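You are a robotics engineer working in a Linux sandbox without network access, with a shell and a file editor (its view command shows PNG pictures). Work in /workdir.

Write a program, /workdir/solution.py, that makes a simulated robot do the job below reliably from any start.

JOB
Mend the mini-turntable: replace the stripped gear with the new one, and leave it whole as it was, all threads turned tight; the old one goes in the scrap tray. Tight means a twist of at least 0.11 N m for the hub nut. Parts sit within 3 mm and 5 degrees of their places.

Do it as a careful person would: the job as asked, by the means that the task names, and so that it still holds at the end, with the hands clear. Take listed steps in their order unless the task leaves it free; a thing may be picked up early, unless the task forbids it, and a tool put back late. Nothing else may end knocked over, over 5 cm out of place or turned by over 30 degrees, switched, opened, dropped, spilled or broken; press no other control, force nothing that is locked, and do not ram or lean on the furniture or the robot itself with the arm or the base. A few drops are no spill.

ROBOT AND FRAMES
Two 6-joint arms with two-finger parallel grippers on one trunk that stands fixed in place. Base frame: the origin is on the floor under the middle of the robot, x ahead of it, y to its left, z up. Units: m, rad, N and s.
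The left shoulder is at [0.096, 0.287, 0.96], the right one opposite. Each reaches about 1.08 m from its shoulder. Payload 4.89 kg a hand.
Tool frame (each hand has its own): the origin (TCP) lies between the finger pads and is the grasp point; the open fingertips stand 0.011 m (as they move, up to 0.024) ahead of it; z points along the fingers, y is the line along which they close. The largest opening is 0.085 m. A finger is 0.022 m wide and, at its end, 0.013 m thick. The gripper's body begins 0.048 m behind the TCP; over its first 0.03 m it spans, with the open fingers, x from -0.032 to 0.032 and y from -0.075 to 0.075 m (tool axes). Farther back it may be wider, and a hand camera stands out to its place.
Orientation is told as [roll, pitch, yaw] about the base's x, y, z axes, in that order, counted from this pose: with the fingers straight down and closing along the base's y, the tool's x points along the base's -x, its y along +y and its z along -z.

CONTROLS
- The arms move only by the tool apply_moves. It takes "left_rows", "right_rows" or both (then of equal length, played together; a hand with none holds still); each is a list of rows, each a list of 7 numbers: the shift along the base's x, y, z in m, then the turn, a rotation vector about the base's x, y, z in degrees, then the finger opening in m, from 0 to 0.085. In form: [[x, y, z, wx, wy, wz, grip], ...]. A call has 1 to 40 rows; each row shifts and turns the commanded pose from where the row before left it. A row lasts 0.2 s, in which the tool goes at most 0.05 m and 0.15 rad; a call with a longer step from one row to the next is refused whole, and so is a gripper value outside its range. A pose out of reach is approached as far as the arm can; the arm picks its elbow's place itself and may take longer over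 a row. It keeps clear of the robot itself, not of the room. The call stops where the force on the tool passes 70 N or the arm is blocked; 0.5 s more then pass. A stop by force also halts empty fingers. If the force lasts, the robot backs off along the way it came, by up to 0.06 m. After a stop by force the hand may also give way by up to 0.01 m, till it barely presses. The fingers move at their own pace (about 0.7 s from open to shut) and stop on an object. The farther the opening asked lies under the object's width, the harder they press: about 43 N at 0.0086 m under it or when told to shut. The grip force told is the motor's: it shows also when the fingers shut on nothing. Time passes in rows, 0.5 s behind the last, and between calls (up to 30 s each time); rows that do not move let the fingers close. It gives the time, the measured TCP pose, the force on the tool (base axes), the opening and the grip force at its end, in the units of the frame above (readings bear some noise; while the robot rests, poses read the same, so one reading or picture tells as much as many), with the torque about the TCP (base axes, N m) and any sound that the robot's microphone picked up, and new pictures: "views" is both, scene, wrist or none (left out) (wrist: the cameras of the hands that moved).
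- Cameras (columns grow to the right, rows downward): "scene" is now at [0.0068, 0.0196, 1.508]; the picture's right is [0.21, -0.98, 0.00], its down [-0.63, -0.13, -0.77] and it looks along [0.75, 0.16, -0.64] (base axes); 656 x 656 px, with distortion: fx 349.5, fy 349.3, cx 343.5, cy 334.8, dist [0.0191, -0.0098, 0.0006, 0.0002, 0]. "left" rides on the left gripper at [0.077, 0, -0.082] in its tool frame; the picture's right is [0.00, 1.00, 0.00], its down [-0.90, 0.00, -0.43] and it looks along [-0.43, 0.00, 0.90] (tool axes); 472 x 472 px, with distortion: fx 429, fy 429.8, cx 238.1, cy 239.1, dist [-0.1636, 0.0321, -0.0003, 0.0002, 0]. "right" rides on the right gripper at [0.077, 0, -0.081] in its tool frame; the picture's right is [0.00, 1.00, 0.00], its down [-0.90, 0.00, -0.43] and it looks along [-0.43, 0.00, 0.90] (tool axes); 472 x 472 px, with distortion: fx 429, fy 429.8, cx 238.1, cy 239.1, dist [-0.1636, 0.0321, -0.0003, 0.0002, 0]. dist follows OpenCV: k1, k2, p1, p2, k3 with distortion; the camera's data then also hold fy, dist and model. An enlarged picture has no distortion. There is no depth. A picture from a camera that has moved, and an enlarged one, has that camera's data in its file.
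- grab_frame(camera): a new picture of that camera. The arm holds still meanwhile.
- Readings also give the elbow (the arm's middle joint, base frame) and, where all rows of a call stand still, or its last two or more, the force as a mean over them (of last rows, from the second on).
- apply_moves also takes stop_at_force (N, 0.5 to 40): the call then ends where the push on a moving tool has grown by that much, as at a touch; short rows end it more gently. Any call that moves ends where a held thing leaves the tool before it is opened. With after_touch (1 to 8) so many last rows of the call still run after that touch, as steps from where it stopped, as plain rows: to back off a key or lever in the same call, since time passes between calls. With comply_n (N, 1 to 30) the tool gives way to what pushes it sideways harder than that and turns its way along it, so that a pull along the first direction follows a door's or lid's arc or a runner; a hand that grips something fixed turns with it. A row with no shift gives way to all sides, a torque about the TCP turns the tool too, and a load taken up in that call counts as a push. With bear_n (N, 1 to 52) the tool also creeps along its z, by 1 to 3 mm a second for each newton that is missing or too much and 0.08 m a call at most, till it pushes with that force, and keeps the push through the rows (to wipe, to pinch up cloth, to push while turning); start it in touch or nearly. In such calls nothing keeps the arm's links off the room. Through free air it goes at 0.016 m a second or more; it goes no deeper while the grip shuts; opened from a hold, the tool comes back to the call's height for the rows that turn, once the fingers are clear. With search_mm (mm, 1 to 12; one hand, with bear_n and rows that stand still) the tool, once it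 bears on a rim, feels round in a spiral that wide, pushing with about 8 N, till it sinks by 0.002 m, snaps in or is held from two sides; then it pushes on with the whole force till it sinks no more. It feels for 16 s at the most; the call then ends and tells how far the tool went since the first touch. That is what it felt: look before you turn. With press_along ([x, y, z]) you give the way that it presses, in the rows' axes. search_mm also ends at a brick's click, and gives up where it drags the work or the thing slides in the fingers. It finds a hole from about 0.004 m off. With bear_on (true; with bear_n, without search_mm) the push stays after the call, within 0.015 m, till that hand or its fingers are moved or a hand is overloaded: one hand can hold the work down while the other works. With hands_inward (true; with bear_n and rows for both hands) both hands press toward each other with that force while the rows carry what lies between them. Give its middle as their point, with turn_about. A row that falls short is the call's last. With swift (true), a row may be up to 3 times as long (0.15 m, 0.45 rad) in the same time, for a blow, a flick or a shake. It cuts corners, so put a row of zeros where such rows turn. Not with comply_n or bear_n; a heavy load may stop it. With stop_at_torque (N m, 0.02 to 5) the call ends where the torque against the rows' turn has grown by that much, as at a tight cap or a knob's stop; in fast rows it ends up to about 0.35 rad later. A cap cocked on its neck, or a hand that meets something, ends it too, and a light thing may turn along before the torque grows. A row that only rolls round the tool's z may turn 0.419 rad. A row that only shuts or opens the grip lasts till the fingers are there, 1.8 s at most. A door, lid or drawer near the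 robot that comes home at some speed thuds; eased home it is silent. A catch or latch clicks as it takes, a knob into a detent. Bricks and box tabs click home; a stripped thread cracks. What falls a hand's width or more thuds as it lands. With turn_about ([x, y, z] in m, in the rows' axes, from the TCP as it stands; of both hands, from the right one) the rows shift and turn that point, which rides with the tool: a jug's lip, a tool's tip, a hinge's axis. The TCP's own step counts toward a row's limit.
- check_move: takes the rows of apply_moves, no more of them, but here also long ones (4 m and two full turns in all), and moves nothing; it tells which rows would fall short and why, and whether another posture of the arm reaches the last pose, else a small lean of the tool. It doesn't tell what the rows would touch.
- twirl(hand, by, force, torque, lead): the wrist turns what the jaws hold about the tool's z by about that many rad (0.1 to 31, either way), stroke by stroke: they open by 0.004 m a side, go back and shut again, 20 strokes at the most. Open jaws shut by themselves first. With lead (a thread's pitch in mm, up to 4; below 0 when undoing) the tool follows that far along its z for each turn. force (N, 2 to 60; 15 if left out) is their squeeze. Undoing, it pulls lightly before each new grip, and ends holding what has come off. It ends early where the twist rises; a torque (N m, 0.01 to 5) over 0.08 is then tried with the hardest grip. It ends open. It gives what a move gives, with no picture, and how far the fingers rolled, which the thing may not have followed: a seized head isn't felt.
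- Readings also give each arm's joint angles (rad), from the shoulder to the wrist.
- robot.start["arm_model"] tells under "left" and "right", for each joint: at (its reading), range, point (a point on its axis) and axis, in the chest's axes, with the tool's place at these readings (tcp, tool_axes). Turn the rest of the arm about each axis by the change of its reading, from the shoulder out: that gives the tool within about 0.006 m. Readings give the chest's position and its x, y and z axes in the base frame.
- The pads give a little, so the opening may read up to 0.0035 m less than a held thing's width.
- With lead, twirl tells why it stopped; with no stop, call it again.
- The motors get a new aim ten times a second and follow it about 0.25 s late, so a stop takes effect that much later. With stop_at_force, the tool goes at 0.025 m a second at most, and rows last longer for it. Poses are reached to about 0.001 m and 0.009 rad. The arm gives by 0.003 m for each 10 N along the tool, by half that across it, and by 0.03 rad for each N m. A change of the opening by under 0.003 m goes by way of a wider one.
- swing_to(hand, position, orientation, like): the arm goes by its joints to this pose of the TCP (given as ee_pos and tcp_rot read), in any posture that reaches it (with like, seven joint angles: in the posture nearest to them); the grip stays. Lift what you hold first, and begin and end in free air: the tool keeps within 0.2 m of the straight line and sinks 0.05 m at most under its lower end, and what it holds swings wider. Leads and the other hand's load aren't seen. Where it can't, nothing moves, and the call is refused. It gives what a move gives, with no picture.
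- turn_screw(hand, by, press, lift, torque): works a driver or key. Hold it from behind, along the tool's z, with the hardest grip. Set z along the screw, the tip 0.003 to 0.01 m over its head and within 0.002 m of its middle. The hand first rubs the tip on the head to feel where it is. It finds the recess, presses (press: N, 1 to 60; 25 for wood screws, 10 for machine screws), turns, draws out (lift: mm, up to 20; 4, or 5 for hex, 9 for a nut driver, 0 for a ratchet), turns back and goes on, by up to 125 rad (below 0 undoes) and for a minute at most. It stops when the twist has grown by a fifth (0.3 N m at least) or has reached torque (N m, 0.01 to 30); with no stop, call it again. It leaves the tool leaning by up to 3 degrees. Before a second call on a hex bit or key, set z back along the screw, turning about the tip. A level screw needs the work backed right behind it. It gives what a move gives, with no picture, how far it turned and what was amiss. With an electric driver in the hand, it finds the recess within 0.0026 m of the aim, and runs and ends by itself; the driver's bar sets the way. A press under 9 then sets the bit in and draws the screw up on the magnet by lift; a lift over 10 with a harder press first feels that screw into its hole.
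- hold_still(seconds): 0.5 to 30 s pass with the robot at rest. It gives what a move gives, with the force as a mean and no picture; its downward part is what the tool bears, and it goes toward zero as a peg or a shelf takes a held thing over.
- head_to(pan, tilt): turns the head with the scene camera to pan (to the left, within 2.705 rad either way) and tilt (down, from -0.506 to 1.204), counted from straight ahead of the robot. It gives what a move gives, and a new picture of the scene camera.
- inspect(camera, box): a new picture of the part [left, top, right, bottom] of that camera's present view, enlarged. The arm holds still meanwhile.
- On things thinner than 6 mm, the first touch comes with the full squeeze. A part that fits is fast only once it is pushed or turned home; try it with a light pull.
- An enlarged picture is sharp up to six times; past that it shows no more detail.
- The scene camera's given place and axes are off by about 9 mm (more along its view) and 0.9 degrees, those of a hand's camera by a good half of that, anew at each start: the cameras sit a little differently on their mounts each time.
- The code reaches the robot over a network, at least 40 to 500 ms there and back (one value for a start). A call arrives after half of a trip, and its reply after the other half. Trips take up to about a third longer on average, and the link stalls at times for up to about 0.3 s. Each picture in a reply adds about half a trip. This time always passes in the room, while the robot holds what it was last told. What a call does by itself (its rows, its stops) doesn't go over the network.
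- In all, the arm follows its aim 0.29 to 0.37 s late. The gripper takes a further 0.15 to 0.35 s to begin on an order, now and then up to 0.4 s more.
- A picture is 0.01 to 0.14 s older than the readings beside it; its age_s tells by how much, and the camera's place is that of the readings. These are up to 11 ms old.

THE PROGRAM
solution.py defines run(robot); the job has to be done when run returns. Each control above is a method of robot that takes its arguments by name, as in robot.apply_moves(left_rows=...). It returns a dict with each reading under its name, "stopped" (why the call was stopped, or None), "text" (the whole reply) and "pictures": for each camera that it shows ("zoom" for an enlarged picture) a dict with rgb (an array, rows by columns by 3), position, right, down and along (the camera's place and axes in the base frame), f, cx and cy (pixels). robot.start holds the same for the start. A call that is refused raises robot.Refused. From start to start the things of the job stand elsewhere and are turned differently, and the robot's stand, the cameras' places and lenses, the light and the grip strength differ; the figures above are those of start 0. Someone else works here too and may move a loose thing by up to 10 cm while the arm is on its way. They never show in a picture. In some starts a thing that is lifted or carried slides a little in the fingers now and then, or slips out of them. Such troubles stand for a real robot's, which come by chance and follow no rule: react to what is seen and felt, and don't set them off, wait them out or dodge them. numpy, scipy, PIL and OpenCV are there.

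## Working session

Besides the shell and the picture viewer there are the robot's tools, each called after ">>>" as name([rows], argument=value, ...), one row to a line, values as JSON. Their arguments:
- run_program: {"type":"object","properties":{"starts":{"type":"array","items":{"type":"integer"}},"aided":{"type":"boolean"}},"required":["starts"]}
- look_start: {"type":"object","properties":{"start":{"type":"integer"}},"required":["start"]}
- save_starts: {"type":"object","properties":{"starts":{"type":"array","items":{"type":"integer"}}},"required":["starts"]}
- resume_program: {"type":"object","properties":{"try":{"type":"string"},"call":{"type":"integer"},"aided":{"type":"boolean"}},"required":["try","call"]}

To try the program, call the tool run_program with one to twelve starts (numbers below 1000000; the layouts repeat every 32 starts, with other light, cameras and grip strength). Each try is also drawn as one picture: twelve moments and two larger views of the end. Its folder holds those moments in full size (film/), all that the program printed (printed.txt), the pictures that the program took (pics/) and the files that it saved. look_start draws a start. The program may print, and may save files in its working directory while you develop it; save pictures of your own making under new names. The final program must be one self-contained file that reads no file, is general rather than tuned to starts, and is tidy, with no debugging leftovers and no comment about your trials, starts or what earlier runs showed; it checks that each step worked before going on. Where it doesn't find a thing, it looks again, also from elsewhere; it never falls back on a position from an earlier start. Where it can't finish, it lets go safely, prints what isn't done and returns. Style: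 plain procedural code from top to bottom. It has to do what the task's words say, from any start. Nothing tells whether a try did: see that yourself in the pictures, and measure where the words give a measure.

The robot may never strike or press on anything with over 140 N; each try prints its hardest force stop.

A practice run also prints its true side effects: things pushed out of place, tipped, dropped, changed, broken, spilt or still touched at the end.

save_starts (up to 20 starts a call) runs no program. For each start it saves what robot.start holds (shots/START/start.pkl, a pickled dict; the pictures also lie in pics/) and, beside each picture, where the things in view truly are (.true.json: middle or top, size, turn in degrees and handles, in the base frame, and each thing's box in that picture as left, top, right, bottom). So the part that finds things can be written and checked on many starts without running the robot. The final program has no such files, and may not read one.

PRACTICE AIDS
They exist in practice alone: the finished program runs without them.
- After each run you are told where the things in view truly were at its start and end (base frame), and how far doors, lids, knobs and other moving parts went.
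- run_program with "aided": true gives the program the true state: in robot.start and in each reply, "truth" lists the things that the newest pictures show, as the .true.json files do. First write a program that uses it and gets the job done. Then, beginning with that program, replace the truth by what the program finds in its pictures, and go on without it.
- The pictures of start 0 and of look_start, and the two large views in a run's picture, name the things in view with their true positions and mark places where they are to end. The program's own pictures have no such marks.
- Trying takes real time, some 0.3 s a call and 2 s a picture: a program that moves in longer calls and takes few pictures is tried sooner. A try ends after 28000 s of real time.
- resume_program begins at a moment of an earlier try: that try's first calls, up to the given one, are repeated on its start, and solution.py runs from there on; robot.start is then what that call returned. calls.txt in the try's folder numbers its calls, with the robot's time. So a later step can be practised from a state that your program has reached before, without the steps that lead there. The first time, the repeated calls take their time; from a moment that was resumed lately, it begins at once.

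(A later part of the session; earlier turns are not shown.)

View /workdir/v/all0.png

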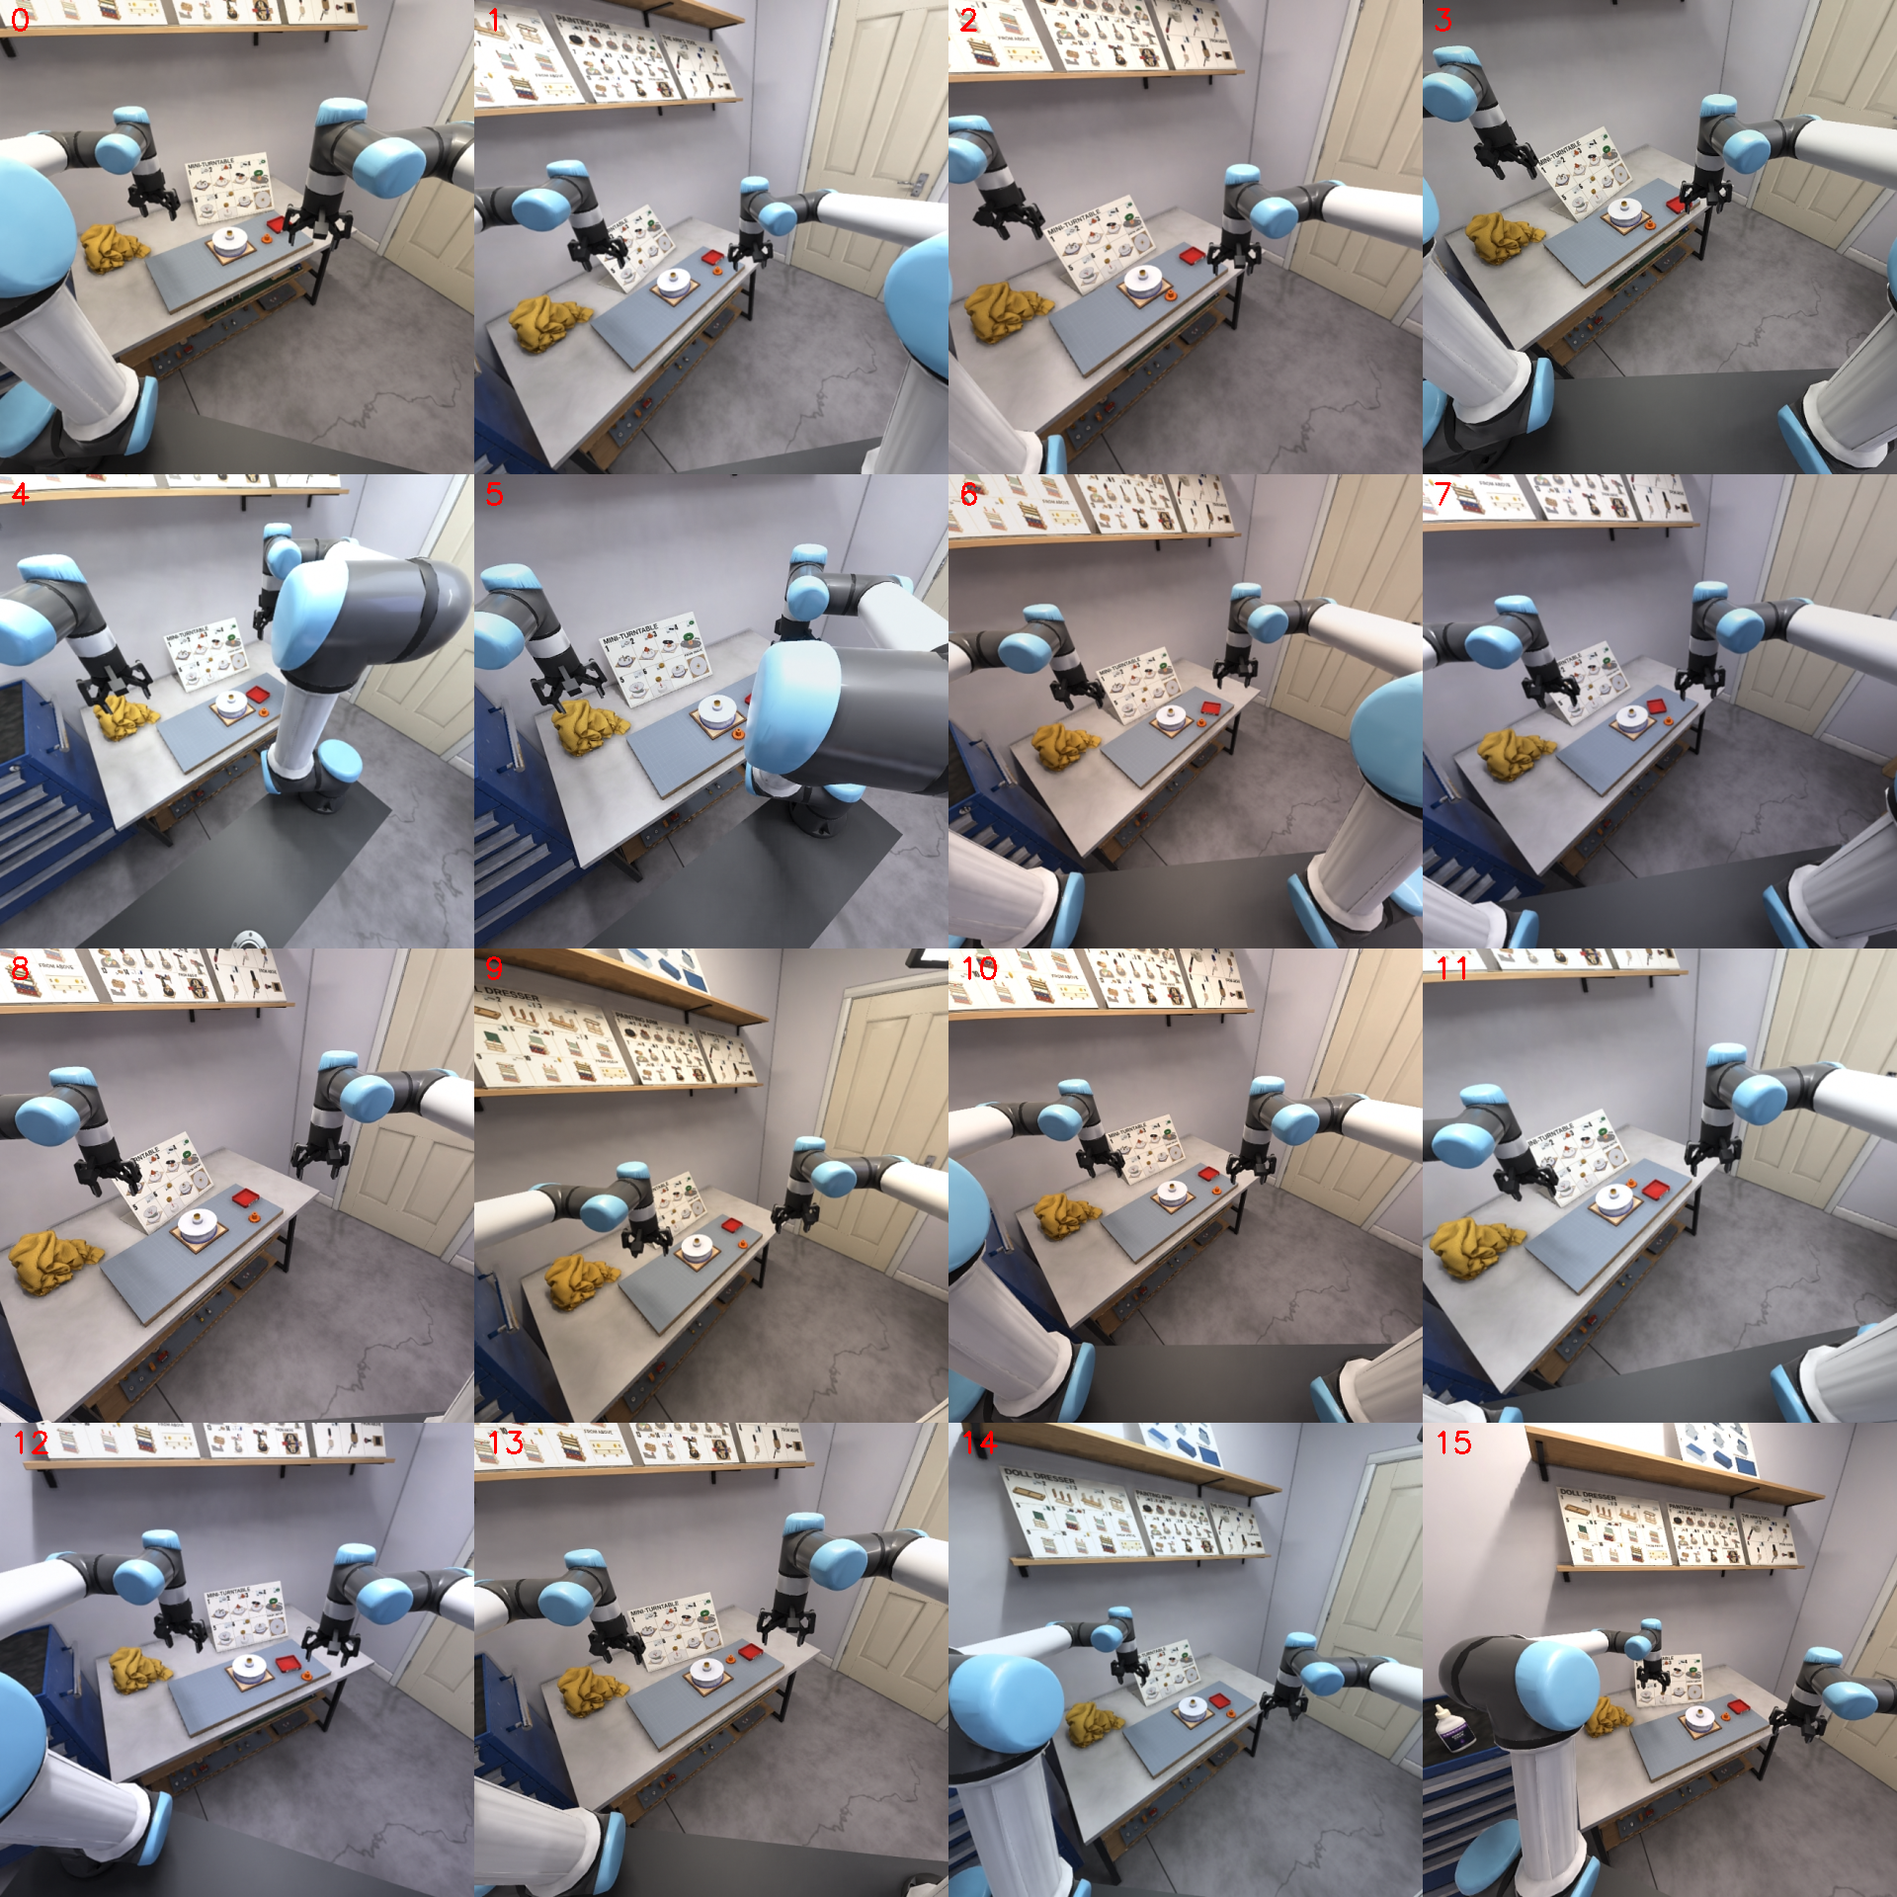

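```bash
cd /workdir; cat > solution.py <<'EOF'
import numpy as np, cv2
from scipy.spatial.transform import Rotation as Rot
def run(robot):
    s=robot.start
    print([t['name'] for t in s['truth']])
    r=robot.inspect(camera='scene',box=[250,200,385,320])
    print(r['text'])
    r=robot.inspect(camera='scene',box=[250,205,320,275])
    r=robot.inspect(camera='scene',box=[310,200,385,275])
    r=robot.inspect(camera='scene',box=[260,250,330,320])
    r=robot.inspect(camera='scene',box=[315,245,385,315])
    r=robot.inspect(camera='scene',box=[280,295,390,375])
    print(r.keys())
    print(r['pictures']['zoom'].keys())
    help(robot)
EOF
```

```text
(no output)
```

>>> run_program(starts=[0], aided=true)

```text
start 0: the program ran to its end; ended at 1 s after 6 calls; force stops 0; side effects: none; picture: runs/004_start0/film.png
truly, at the start (base frame, m): gear middle [0.873, 0.115, 0.781], turned 114.0 degrees; mini-turntable platter middle [0.796, 0.265, 0.826], turned -45.0 degrees; hub nut middle [0.796, 0.265, 0.844], turned -45.0 degrees; scrap tray top [0.99, 0.07, 0.769], turned -45.0 degrees; mini-turntable base middle [0.796, 0.265, 0.807], turned -45.0 degrees; repair board middle [0.781, 0.251, 0.756], turned -45.0 degrees; yellow painting t-shirt middle [0.664, 0.759, 0.784]
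truly, at the end (base frame, m): gear middle [0.873, 0.115, 0.781], turned 114.0 degrees; mini-turntable platter middle [0.796, 0.265, 0.826], turned -45.0 degrees; hub nut middle [0.796, 0.265, 0.844], turned -45.0 degrees; scrap tray top [0.99, 0.07, 0.769], turned -45.0 degrees; mini-turntable base middle [0.796, 0.265, 0.807], turned -45.0 degrees; repair board middle [0.781, 0.251, 0.756], turned -45.0 degrees; yellow painting t-shirt middle [0.664, 0.759, 0.784]
['gear', 'mini-turntable platter', 'hub nut', 'scrap tray', 'mini-turntable base', 'repair board', 'yellow painting t-shirt']
4.86 times; it has an f, cx and cy of its own
dict_keys(['stopped', 'text', '5.97 times; it has an f, cx and cy of its own', 'truth', 'pictures'])
dict_keys(['position', 'right', 'down', 'along', 'f', 'cx', 'cy', 'age_s', 'rgb'])
Help on Robot in module __main__ object:

class Robot(builtins.object)
 |  Methods defined here:
 |
 |  __getattr__(self, name)
 |
 |  __init__(self)
 |      Initialize self.  See help(type(self)) for accurate signature.
 |
 |  ----------------------------------------------------------------------
 |  Data descriptors defined here:
 |
 |  __dict__
 |      dictionary for instance variables
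 |
 |  __weakref__
 |      list of weak references to the object
 |
 |  ----------------------------------------------------------------------
 |  Data and other attributes defined here:
 |
 |  Refused = <class '__main__.Refused'>
```

```bash
cd /workdir; ls -R runs/004_start0; cat runs/004_start0/calls.txt; python3 -c "
import cv2,glob,numpy as np
f=sorted(glob.glob('runs/004_start0/pics/*zoom.png'))
ims=[cv2.imread(x) for x in f]
print([i.shape for i in ims])
"
```

```text
runs/004_start0:
calls.txt
film
film.png
pics
printed.txt
solution.py

runs/004_start0/film:
00_0s.png
01_0s.png
02_0s.png
03_0s.png
04_0s.png
05_0s.png
06_1s.png
07_1s.png
08_1s.png
09_1s.png
10_1s.png
11_1s.png

runs/004_start0/pics:
000_left.json
000_left.png
000_right.json
000_right.png
000_scene.json
000_scene.png
001_zoom.json
001_zoom.png
002_zoom.json
002_zoom.png
003_zoom.json
003_zoom.png
004_zoom.json
004_zoom.png
005_zoom.json
005_zoom.png
006_zoom.json
006_zoom.png
1 0.1 s inspect
2 0.3 s inspect
3 0.4 s inspect
4 0.6 s inspect
5 0.7 s inspect
6 0.9 s inspect
[(656, 656, 3), (656, 656, 3), (656, 656, 3), (656, 656, 3), (656, 656, 3), (656, 656, 3)]
```

```bash
cd /workdir; cat > mont.py <<'EOF'
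import cv2,sys,numpy as np
def mont(files,out,cols=3,size=None):
    ims=[cv2.imread(x) if isinstance(x,str) else x for x in files]
    if size is None: size=max(i.shape[0] for i in ims)
    ims=[cv2.resize(i,(size,size),interpolation=cv2.INTER_AREA if i.shape[0]>size else cv2.INTER_CUBIC) for i in ims]
    for i,x in zip(ims,files):
        if isinstance(x,str): cv2.putText(i,x.split('/')[-1][:-4],(5,15),0,0.5,(0,0,255),1)
    while len(ims)%cols: ims.append(np.zeros_like(ims[0]))
    cv2.imwrite(out,np.vstack([np.hstack(ims[j:j+cols]) for j in range(0,len(ims),cols)]))
if __name__=='__main__':
    mont(sys.argv[4:],sys.argv[1],int(sys.argv[2]),int(sys.argv[3]))
EOF
python3 mont.py v/m.png 3 656 runs/004_start0/pics/*zoom.png
```

```text
(no output)
```

View /workdir/v/m.png

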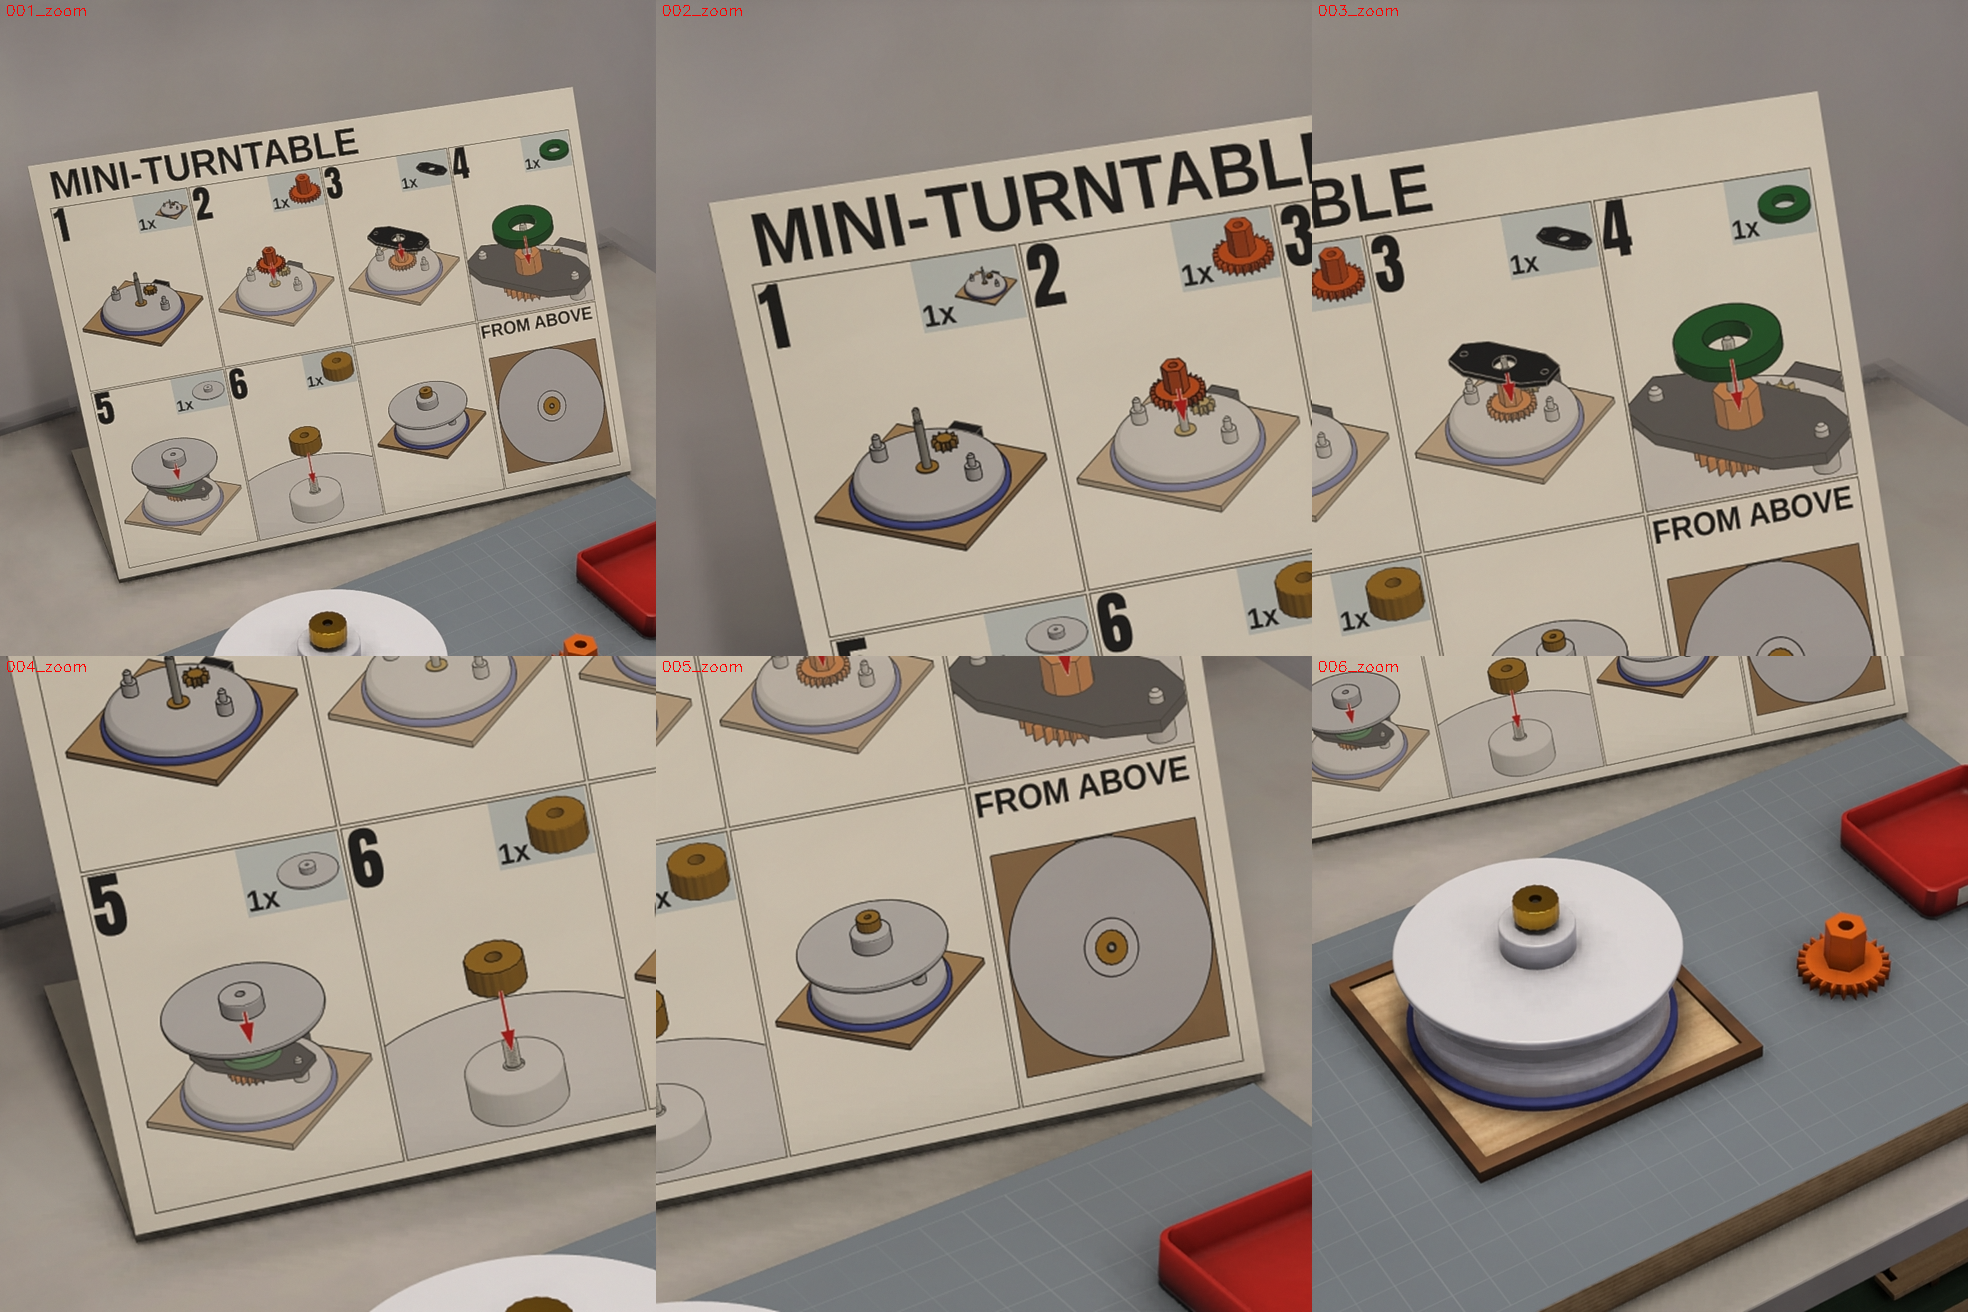

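```bash
cd /workdir; cat > lib.py <<'EOF'
import numpy as np, cv2, pickle
from scipy.spatial.transform import Rotation as Rot
R0=np.diag([-1.,1,-1])
class B:
    def __init__(s,robot):
        s.r=robot; s.st=dict(robot.start); s.truth={}; s.note(robot.start)
        s.grip={h:min(0.085,s.st[h+'_grip_width']) for h in ('left','right')}
        s.n=0
    def note(s,rep,tag=None):
        s.st.update(rep)
        for t in rep.get('truth',[]) or []: s.truth[t['name']]=t
        if tag: print('==',tag,'|',s.short(rep))
        return rep
    def short(s,rep):
        keep=[l for l in rep['text'].split('\n') if not any(k in l for k in ('elbow','chest','head pan')) and not l.startswith(s.other)]
        return ' ; '.join(keep)
    other='right'
    def pose(s,h):
        return np.array(s.st[h+'_ee_pos']), Rot.from_euler('xyz',s.st[h+'_tcp_rot']).as_matrix()@R0
    def rows(s,h,p,R,g,step=0.04,ang=0.14):
        p0,Ra=s.pose(h)
        d=np.array(p)-p0; w=Rot.from_matrix(R@Ra.T).as_rotvec()
        n=int(max(1,np.ceil(np.linalg.norm(d)/step),np.ceil(np.linalg.norm(w)/ang)))
        return [[*map(float,d/n),*map(float,np.degrees(w/n)),g]]*n
    def go(s,h,p,R=None,g=None,step=0.04,tag='go',**k):
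        if R is None: R=s.pose(h)[1]
        if g is not None: s.grip[h]=g
        rows=s.rows(h,p,R,s.grip[h],step)
        for i in range(0,len(rows),40):
            rep=s.note(s.r.apply_moves(**{h+'_rows':rows[i:i+40]},**k),tag)
        return rep
    def rel(s,h,d,**k):
        return s.go(h,s.pose(h)[0]+np.array(d),**k)
    def fingers(s,h,g,**k):
        s.grip[h]=g
        return s.note(s.r.apply_moves(**{h+'_rows':[[0,0,0,0,0,0,g]]},**k),'fingers')
    def snap(s,h,box=None):
        if box is None: rep=s.r.grab_frame(camera=h)
        else: rep=s.r.inspect(camera=h,box=[int(x) for x in box])
        s.note(rep)
        return rep
    def show(s):
        for t in s.truth.values(): print('   T',t)
def ori(yaw,tilt=0):
    "fingers lean by tilt toward heading yaw (camera behind)"
    return Rot.from_euler('z',yaw).as_matrix()@Rot.from_euler('y',-tilt).as_matrix()@R0
EOF
cat > solution.py <<'EOF'
import sys; sys.path.insert(0,'/workdir')
from lib import *
def run(robot):
    b=B(robot); h='left'
    c=np.array(b.truth['hub nut']['centre'])
    b.go(h,[c[0],c[1],0.96],ori(0))
    b.snap(h); 
    b.go(h,[c[0],c[1],0.90],ori(0))
    b.snap(h); b.snap(h,[138,138,338,338])
    b.go(h,[c[0],c[1],0.90],ori(0.8))
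    b.snap(h); b.snap(h,[138,138,338,338])
    b.fingers(h,0.045)
    b.go(h,[c[0],c[1],0.87],ori(0))
    b.snap(h)
    b.fingers(h,0.0)
    b.snap(h)
    b.fingers(h,0.035)
    b.go(h,[c[0],c[1],0.83],ori(0),stop_at_force=4,step=0.003)
    b.snap(h)
    b.show()
EOF
```

```text
(no output)
```

>>> run_program(starts=[0], aided=true)

```text
start 0: the program ran to its end; ended at 17 s after 16 calls; force stops 0; side effects: none; picture: runs/005_start0/film.png
truly, at the start (base frame, m): gear middle [0.873, 0.115, 0.781], turned 114.0 degrees; mini-turntable platter middle [0.796, 0.265, 0.826], turned -45.0 degrees; hub nut middle [0.796, 0.265, 0.844], turned -45.0 degrees; scrap tray top [0.99, 0.07, 0.769], turned -45.0 degrees; mini-turntable base middle [0.796, 0.265, 0.807], turned -45.0 degrees; repair board middle [0.781, 0.251, 0.756], turned -45.0 degrees; yellow painting t-shirt middle [0.664, 0.759, 0.784]
truly, at the end (base frame, m): gear middle [0.873, 0.115, 0.781], turned 114.0 degrees; mini-turntable platter middle [0.796, 0.265, 0.826], turned -45.0 degrees; hub nut middle [0.796, 0.265, 0.844], turned -45.0 degrees; scrap tray top [0.99, 0.071, 0.769], turned -45.0 degrees; mini-turntable base middle [0.796, 0.265, 0.807], turned -45.0 degrees; repair board middle [0.781, 0.251, 0.756], turned -45.0 degrees; scrap tray middle [0.99, 0.071, 0.776], turned -45.0 degrees; turntable leaflet middle [1.135, 0.344, 0.873], turned -58.0 degrees
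pos: [0.7962, 0.265, 0.8696] ; left_tcp_rot: [0.0, 0.002, 0.005] ; left_wrist_force: [-0.3, -0.3, 0.6] ; left_mean force: [-0.17, -0.13, 0.24] ; left_torque: [0.02, 0.02, 0.02] ; left_grip_width: 0.0241 ; left_finger_force: 43.3 ; left_joint angles: [0.028, 0.733, 0.0, 1.267, 2.0, 1.571, 0.033] ; left joints allow a turn about the tool's z of: [2.967, -2.967]
== fingers | clock: 14.5 ; left_ee_pos: [0.7962, 0.265, 0.8696] ; left_tcp_rot: [0.0, 0.002, 0.005] ; left_wrist_force: [0.9, 0.1, 0.3] ; left_mean force: [0.04, 0.13, 0.2] ; left_torque: [0.0, 0.05, -0.02] ; left_grip_width: 0.035 ; left_finger_force: 0.0 ; left_joint angles: [0.028, 0.733, 0.0, 1.267, 2.0, 1.571, 0.033] ; left joints allow a turn about the tool's z of: [2.967, -2.967]
== go | clock: 16.4 ; left_ee_pos: [0.7959, 0.265, 0.8595] ; left_tcp_rot: [0.0, 0.002, 0.005] ; left_wrist_force: [-0.4, -0.6, 1.0] ; left_torque: [-0.03, -0.01, 0.01] ; left_grip_width: 0.035 ; left_finger_force: 0.1 ; left_joint angles: [0.028, 0.744, 0.0, 1.278, 2.019, 1.571, 0.033] ; left joints allow a turn about the tool's z of: [2.967, -2.967] ; stopped in row 6 (left hand): the force on the tool changed by as much as was asked; the commanded pose now lies on the row's line, as far along as the tool got
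   T {'name': 'gear', 'centre': [0.873, 0.115, 0.781], 'size': [0.051, 0.051, 0.032], 'yaw': 114.0, 'tilt': 0, 'foot_top_z': [0.765, 0.797]}
   T {'name': 'mini-turntable platter', 'centre': [0.796, 0.265, 0.826], 'size': [0.15, 0.15, 0.022], 'yaw': -45.0, 'tilt': 0, 'foot_top_z': [0.815, 0.837]}
   T {'name': 'hub nut', 'centre': [0.796, 0.265, 0.844], 'size': [0.024, 0.024, 0.014], 'yaw': -45.0, 'tilt': 0, 'foot_top_z': [0.837, 0.851]}
   T {'name': 'scrap tray', 'centre': [0.99, 0.071, 0.776], 'size': [0.1, 0.09, 0.022], 'yaw': -45.0, 'tilt': 0, 'foot_top_z': [0.765, 0.787]}
   T {'name': 'mini-turntable base', 'centre': [0.796, 0.265, 0.807], 'size': [0.152, 0.152, 0.084], 'yaw': -45.0, 'tilt': 0, 'foot_top_z': [0.765, 0.849]}
   T {'name': 'repair board', 'centre': [0.781, 0.251, 0.756], 'size': [0.68, 0.3, 0.033], 'yaw': -45.0, 'tilt': 0, 'foot_top_z': [0.74, 0.773]}
   T {'name': 'yellow painting t-shirt', 'centre': [0.664, 0.759, 0.784], 'corners': [[0.656, 0.858, 0.802], [0.55, 0.746, 0.743], [0.723, 0.61, 0.747], [0.796, 0.748, 0.742]], 'top_z': 0.884}
   T {'name': 'turntable leaflet', 'centre': [1.135, 0.344, 0.873], 'size': [0.42, 0.193, 0.265], 'yaw': -58.0, 'tilt': 0, 'foot_top_z': [0.74, 1.005]}
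```

```bash
cd /workdir; cat runs/005_start0/printed.txt | head -8| cut -c1-500; ls runs/005_start0/pics; python3 mont.py v/m.png 4 472 $(ls runs/005_start0/pics/*.png | tail -n +4)
```

```text
== go | clock: 3.2 ; left_ee_pos: [0.7959, 0.2649, 0.9602] ; left_tcp_rot: [0.0, 0.0, 0.0] ; left_wrist_force: [0.2, -0.7, 1.6] ; left_torque: [0.01, -0.04, -0.01] ; left_grip_width: 0.0853 ; left_finger_force: 0.1 ; left_joint angles: [0.028, 0.656, 0.0, 1.157, 1.815, 1.571, 0.028] ; left joints allow a turn about the tool's z of: [2.967, -2.967]
== go | clock: 5.4 ; left_ee_pos: [0.7962, 0.2648, 0.9009] ; left_tcp_rot: [0.0, 0.0, 0.0] ; left_wrist_force: [-0.4, 0.3, 0.2] ; left_torque: [-0.01, -0.01, -0.04] ; left_grip_width: 0.0853 ; left_finger_force: 0.1 ; left_joint angles: [0.028, 0.703, 0.0, 1.237, 1.941, 1.571, 0.028] ; left joints allow a turn about the tool's z of: [2.967, -2.967]
== go | clock: 7.6 ; left_ee_pos: [0.7962, 0.265, 0.8987] ; left_tcp_rot: [0.0, 0.0, 0.799] ; left_wrist_force: [-0.1, 0.5, 0.1] ; left_torque: [0.02, 0.02, 0.02] ; left_grip_width: 0.0853 ; left_finger_force: 0.1 ; left_joint angles: [0.028, 0.705, 0.0, 1.239, 1.944, 1.571, 0.829] ; left joints allow a turn about the tool's z of: [3.84, -2.094]
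== fingers | clock: 9.4 ; left_ee_pos: [0.7962, 0.265, 0.8986] ; left_tcp_rot: [0.0, 0.0, 0.798] ; left_wrist_force: [0.6, 0.3, -0.4] ; left_mean force: [-0.27, 0.12, -0.03] ; left_torque: [0.0, -0.01, -0.01] ; left_grip_width: 0.0454 ; left_finger_force: 0.1 ; left_joint angles: [0.028, 0.705, 0.0, 1.239, 1.944, 1.571, 0.827] ; left joints allow a turn about the tool's z of: [3.84, -2.094]
== go | clock: 11.4 ; left_ee_pos: [0.7963, 0.2651, 0.8697] ; left_tcp_rot: [0.0, 0.002, 0.004] ; left_wrist_force: [-0.4, 0.0, 0.2] ; left_torque: [0.03, -0.02, -0.03] ; left_grip_width: 0.0454 ; left_finger_force: 0.1 ; left_joint angles: [0.028, 0.733, 0.0, 1.267, 2.0, 1.571, 0.031] ; left joints allow a turn about the tool's z of: [2.967, -2.967]
== fingers | clock: 13.0 ; left_ee_pos: [0.7962, 0.265, 0.8696] ; left_tcp_rot: [0.0, 0.002, 0.005] ; left_wrist_force: [-0.3, -0.3, 0.6] ; left_mean force: [-0.17, -0.13, 0.24] ; left_torque: [0.02, 0.02, 0.02] ; left_grip_width: 0.0241 ; left_finger_force: 43.3 ; left_joint angles: [0.028, 0.733, 0.0, 1.267, 2.0, 1.571, 0.033] ; left joints allow a turn about the tool's z of: [2.967, -2.967]
== fingers | clock: 14.5 ; left_ee_pos: [0.7962, 0.265, 0.8696] ; left_tcp_rot: [0.0, 0.002, 0.005] ; left_wrist_force: [0.9, 0.1, 0.3] ; left_mean force: [0.04, 0.13, 0.2] ; left_torque: [0.0, 0.05, -0.02] ; left_grip_width: 0.035 ; left_finger_force: 0.0 ; left_joint angles: [0.028, 0.733, 0.0, 1.267, 2.0, 1.571, 0.033] ; left joints allow a turn about the tool's z of: [2.967, -2.967]
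== go | clock: 16.4 ; left_ee_pos: [0.7959, 0.265, 0.8595] ; left_tcp_rot: [0.0, 0.002, 0.005] ; left_wrist_force: [-0.4, -0.6, 1.0] ; left_torque: [-0.03, -0.01, 0.01] ; left_grip_width: 0.035 ; left_finger_force: 0.1 ; left_joint angles: [0.028, 0.744, 0.0, 1.278, 2.019, 1.571, 0.033] ; left joints allow a turn about the tool's z of: [2.967, -2.967] ; stopped in row 6 (left hand): the force on the tool changed by as much as was asked; the commanded pose now lies on the row's line, as far along
000_left.json
000_left.png
000_right.json
000_right.png
000_scene.json
000_scene.png
002_left.json
002_left.png
005_left.json
005_left.png
006_zoom.json
006_zoom.png
008_left.json
008_left.png
009_zoom.json
009_zoom.png
013_left.json
013_left.png
015_left.json
015_left.png
018_left.json
018_left.png
```

View /workdir/v/m.png

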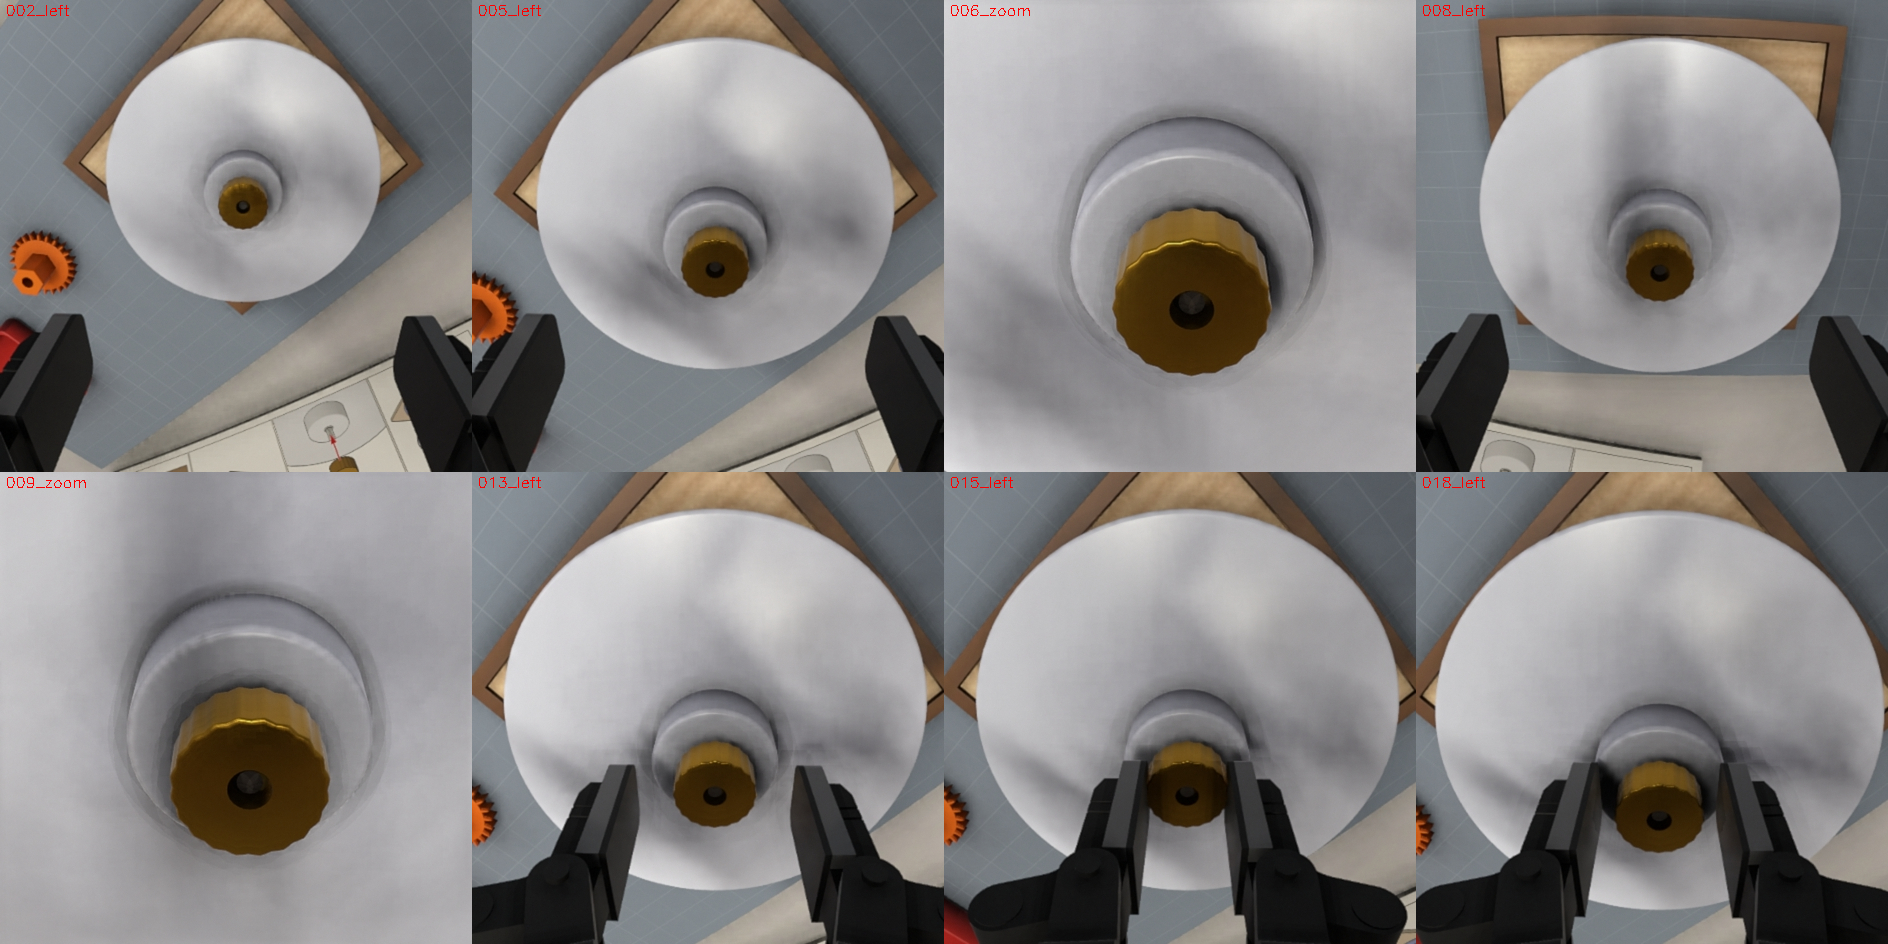

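```bash
cd /workdir; cat > solution.py <<'EOF'
import sys; sys.path.insert(0,'/workdir')
from lib import *
def run(robot):
    b=B(robot); h='left'
    c=np.array(b.truth['hub nut']['centre'])
    b.go(h,[c[0],c[1],0.92],ori(0),g=0.04)
    b.go(h,[c[0],c[1],0.8635],ori(0))
    for i in range(6):
        r=b.note(robot.twirl(hand=h,by=-12,force=30,lead=-1.0),'twirl')
        b.snap(h); print(b.truth['hub nut'], b.truth['mini-turntable platter'])
        if b.st['left_finger_force']>5: break
    b.show()
EOF
```

```text
(no output)
```

>>> run_program(starts=[0], aided=true)

```text
start 0: the program ran to its end; ended at 210 s after 10 calls; force stops 0; side effects: tt nut is still touched; picture: runs/006_start0/film.png
truly, at the start (base frame, m): gear middle [0.873, 0.115, 0.781], turned 114.0 degrees; mini-turntable platter middle [0.796, 0.265, 0.826], turned -45.0 degrees; hub nut middle [0.796, 0.265, 0.844], turned -45.0 degrees; scrap tray top [0.99, 0.07, 0.769], turned -45.0 degrees; mini-turntable base middle [0.796, 0.265, 0.807], turned -45.0 degrees; repair board middle [0.781, 0.251, 0.756], turned -45.0 degrees; yellow painting t-shirt middle [0.664, 0.759, 0.784]
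truly, at the end (base frame, m): gear middle [0.873, 0.115, 0.781], turned 114.0 degrees; mini-turntable platter middle [0.796, 0.265, 0.826], turned -45.0 degrees; hub nut middle [0.796, 0.265, 0.855], turned 107.0 degrees; scrap tray top [0.99, 0.071, 0.769], turned -45.0 degrees; mini-turntable base middle [0.796, 0.265, 0.807], turned -45.0 degrees; repair board middle [0.781, 0.251, 0.756], turned -45.0 degrees; scrap tray middle [0.99, 0.071, 0.776], turned -45.0 degrees; turntable leaflet middle [1.135, 0.344, 0.873], turned -58.0 degrees
ft_tcp_rot: [0.014, 0.009, 1.428] ; left_wrist_force: [0.0, -0.1, -0.5] ; left_mean force: [0.0, -0.01, -0.01] ; left_torque: [0.02, 0.0, 0.0] ; left_grip_width: 0.0357 ; left_finger_force: 0.1 ; left_joint angles: [0.024, 0.737, 0.0, 1.257, 1.979, 1.564, 1.452] ; fingers rolled: -12.008 ; strokes: 5
{'name': 'hub nut', 'centre': [0.796, 0.265, 0.85], 'size': [0.024, 0.024, 0.014], 'yaw': -143.0, 'tilt': 0, 'foot_top_z': [0.843, 0.857]} {'name': 'mini-turntable platter', 'centre': [0.796, 0.265, 0.826], 'size': [0.15, 0.15, 0.022], 'yaw': -45.0, 'tilt': 0, 'foot_top_z': [0.815, 0.836]}
== twirl | clock: 210.0 ; left_ee_pos: [0.7967, 0.265, 0.876] ; left_tcp_rot: [0.012, -0.005, 2.649] ; left_wrist_force: [0.3, 0.2, 0.3] ; left_torque: [0.02, 0.0, 0.05] ; left_grip_width: 0.0238 ; left_finger_force: 43.2 ; left_joint angles: [0.026, 0.731, 0.0, 1.251, 1.974, 1.564, 2.676] ; fingers rolled: -4.363 ; strokes: 2 ; stopped: it has come off its thread and is still held
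{'name': 'hub nut', 'centre': [0.796, 0.265, 0.855], 'size': [0.024, 0.024, 0.014], 'yaw': 107.0, 'tilt': 2, 'foot_top_z': [0.848, 0.863]} {'name': 'mini-turntable platter', 'centre': [0.796, 0.265, 0.826], 'size': [0.15, 0.15, 0.022], 'yaw': -45.0, 'tilt': 0, 'foot_top_z': [0.815, 0.836]}
   T {'name': 'gear', 'centre': [0.873, 0.115, 0.781], 'size': [0.051, 0.051, 0.032], 'yaw': 114.0, 'tilt': 0, 'foot_top_z': [0.765, 0.797]}
   T {'name': 'mini-turntable platter', 'centre': [0.796, 0.265, 0.826], 'size': [0.15, 0.15, 0.022], 'yaw': -45.0, 'tilt': 0, 'foot_top_z': [0.815, 0.836]}
   T {'name': 'hub nut', 'centre': [0.796, 0.265, 0.855], 'size': [0.024, 0.024, 0.014], 'yaw': 107.0, 'tilt': 2, 'foot_top_z': [0.848, 0.863]}
   T {'name': 'scrap tray', 'centre': [0.99, 0.071, 0.776], 'size': [0.1, 0.09, 0.022], 'yaw': -45.0, 'tilt': 0, 'foot_top_z': [0.765, 0.787]}
   T {'name': 'mini-turntable base', 'centre': [0.796, 0.265, 0.807], 'size': [0.152, 0.152, 0.084], 'yaw': -45.0, 'tilt': 0, 'foot_top_z': [0.765, 0.849]}
   T {'name': 'repair board', 'centre': [0.781, 0.251, 0.756], 'size': [0.68, 0.3, 0.033], 'yaw': -45.0, 'tilt': 0, 'foot_top_z': [0.74, 0.773]}
   T {'name': 'yellow painting t-shirt', 'centre': [0.664, 0.759, 0.784], 'corners': [[0.656, 0.858, 0.802], [0.55, 0.746, 0.743], [0.723, 0.61, 0.747], [0.796, 0.748, 0.742]], 'top_z': 0.884}
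   T {'name': 'turntable leaflet', 'centre': [1.135, 0.344, 0.873], 'size': [0.42, 0.193, 0.265], 'yaw': -58.0, 'tilt': 0, 'foot_top_z': [0.74, 1.005]}
```

```bash
cd /workdir; cat runs/006_start0/printed.txt | head -12| cut -c1-500; cat runs/006_start0/calls.txt; python3 mont.py v/m.png 4 472 $(ls runs/006_start0/pics/*.png | tail -n +4)
```

```text
== go | clock: 2.5 ; left_ee_pos: [0.7968, 0.2638, 0.9191] ; left_tcp_rot: [0.0, 0.0, 0.0] ; left_wrist_force: [0.2, -0.7, 1.6] ; left_torque: [0.01, -0.04, -0.01] ; left_grip_width: 0.0402 ; left_finger_force: 0.0 ; left_joint angles: [0.03, 0.689, 0.0, 1.211, 1.899, 1.571, 0.03] ; left joints allow a turn about the tool's z of: [2.967, -2.967]
== go | clock: 3.6 ; left_ee_pos: [0.7958, 0.266, 0.8647] ; left_tcp_rot: [0.0, 0.0, 0.0] ; left_wrist_force: [0.3, -0.4, 0.3] ; left_torque: [-0.03, 0.04, -0.02] ; left_grip_width: 0.0409 ; left_finger_force: 0.0 ; left_joint angles: [0.028, 0.737, 0.0, 1.278, 2.014, 1.571, 0.026] ; left joints allow a turn about the tool's z of: [2.967, -2.967]
== twirl | clock: 65.8 ; left_ee_pos: [0.7949, 0.2654, 0.8666] ; left_tcp_rot: [-0.007, -0.007, 2.564] ; left_wrist_force: [-0.3, -0.5, -0.2] ; left_mean force: [-0.08, 0.05, 0.0] ; left_torque: [0.01, -0.03, 0.04] ; left_grip_width: 0.0357 ; left_finger_force: 0.0 ; left_joint angles: [0.031, 0.735, 0.0, 1.274, 2.009, 1.581, 2.595] ; fingers rolled: -12.008 ; strokes: 6
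{'name': 'hub nut', 'centre': [0.796, 0.265, 0.846], 'size': [0.024, 0.024, 0.014], 'yaw': -77.0, 'tilt': 0, 'foot_top_z': [0.839, 0.853]} {'name': 'mini-turntable platter', 'centre': [0.796, 0.265, 0.826], 'size': [0.15, 0.15, 0.022], 'yaw': -45.0, 'tilt': 0, 'foot_top_z': [0.815, 0.836]}
== twirl | clock: 128.2 ; left_ee_pos: [0.7957, 0.2657, 0.8682] ; left_tcp_rot: [0.014, -0.005, 1.991] ; left_wrist_force: [-1.0, 0.5, -0.1] ; left_mean force: [0.01, -0.05, -0.06] ; left_torque: [0.02, -0.02, 0.01] ; left_grip_width: 0.0357 ; left_finger_force: 0.0 ; left_joint angles: [0.026, 0.74, 0.0, 1.257, 1.981, 1.569, 2.018] ; fingers rolled: -12.008 ; strokes: 5
{'name': 'hub nut', 'centre': [0.796, 0.265, 0.848], 'size': [0.024, 0.024, 0.014], 'yaw': -110.0, 'tilt': 0, 'foot_top_z': [0.841, 0.855]} {'name': 'mini-turntable platter', 'centre': [0.796, 0.265, 0.826], 'size': [0.15, 0.15, 0.022], 'yaw': -45.0, 'tilt': 0, 'foot_top_z': [0.815, 0.836]}
== twirl | clock: 190.9 ; left_ee_pos: [0.7959, 0.266, 0.8705] ; left_tcp_rot: [0.014, 0.009, 1.428] ; left_wrist_force: [0.0, -0.1, -0.5] ; left_mean force: [0.0, -0.01, -0.01] ; left_torque: [0.02, 0.0, 0.0] ; left_grip_width: 0.0357 ; left_finger_force: 0.1 ; left_joint angles: [0.024, 0.737, 0.0, 1.257, 1.979, 1.564, 1.452] ; fingers rolled: -12.008 ; strokes: 5
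{'name': 'hub nut', 'centre': [0.796, 0.265, 0.85], 'size': [0.024, 0.024, 0.014], 'yaw': -143.0, 'tilt': 0, 'foot_top_z': [0.843, 0.857]} {'name': 'mini-turntable platter', 'centre': [0.796, 0.265, 0.826], 'size': [0.15, 0.15, 0.022], 'yaw': -45.0, 'tilt': 0, 'foot_top_z': [0.815, 0.836]}
== twirl | clock: 210.0 ; left_ee_pos: [0.7967, 0.265, 0.876] ; left_tcp_rot: [0.012, -0.005, 2.649] ; left_wrist_force: [0.3, 0.2, 0.3] ; left_torque: [0.02, 0.0, 0.05] ; left_grip_width: 0.0238 ; left_finger_force: 43.2 ; left_joint angles: [0.026, 0.731, 0.0, 1.251, 1.974, 1.564, 2.676] ; fingers rolled: -4.363 ; strokes: 2 ; stopped: it has come off its thread and is still held
{'name': 'hub nut', 'centre': [0.796, 0.265, 0.855], 'size': [0.024, 0.024, 0.014], 'yaw': 107.0, 'tilt': 2, 'foot_top_z': [0.848, 0.863]} {'name': 'mini-turntable platter', 'centre': [0.796, 0.265, 0.826], 'size': [0.15, 0.15, 0.022], 'yaw': -45.0, 'tilt': 0, 'foot_top_z': [0.815, 0.836]}
   T {'name': 'gear', 'centre': [0.873, 0.115, 0.781], 'size': [0.051, 0.051, 0.032], 'yaw': 114.0, 'tilt': 0, 'foot_top_z': [0.765, 0.797]}
   T {'name': 'mini-turntable platter', 'centre': [0.796, 0.265, 0.826], 'size': [0.15, 0.15, 0.022], 'yaw': -45.0, 'tilt': 0, 'foot_top_z': [0.815, 0.836]}
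1 2.5 s apply_moves
2 3.6 s apply_moves
3 65.8 s twirl
4 65.9 s grab_frame
5 128.2 s twirl
6 128.3 s grab_frame
7 190.9 s twirl
8 191.0 s grab_frame
9 210.0 s twirl
10 210.1 s grab_frame
```

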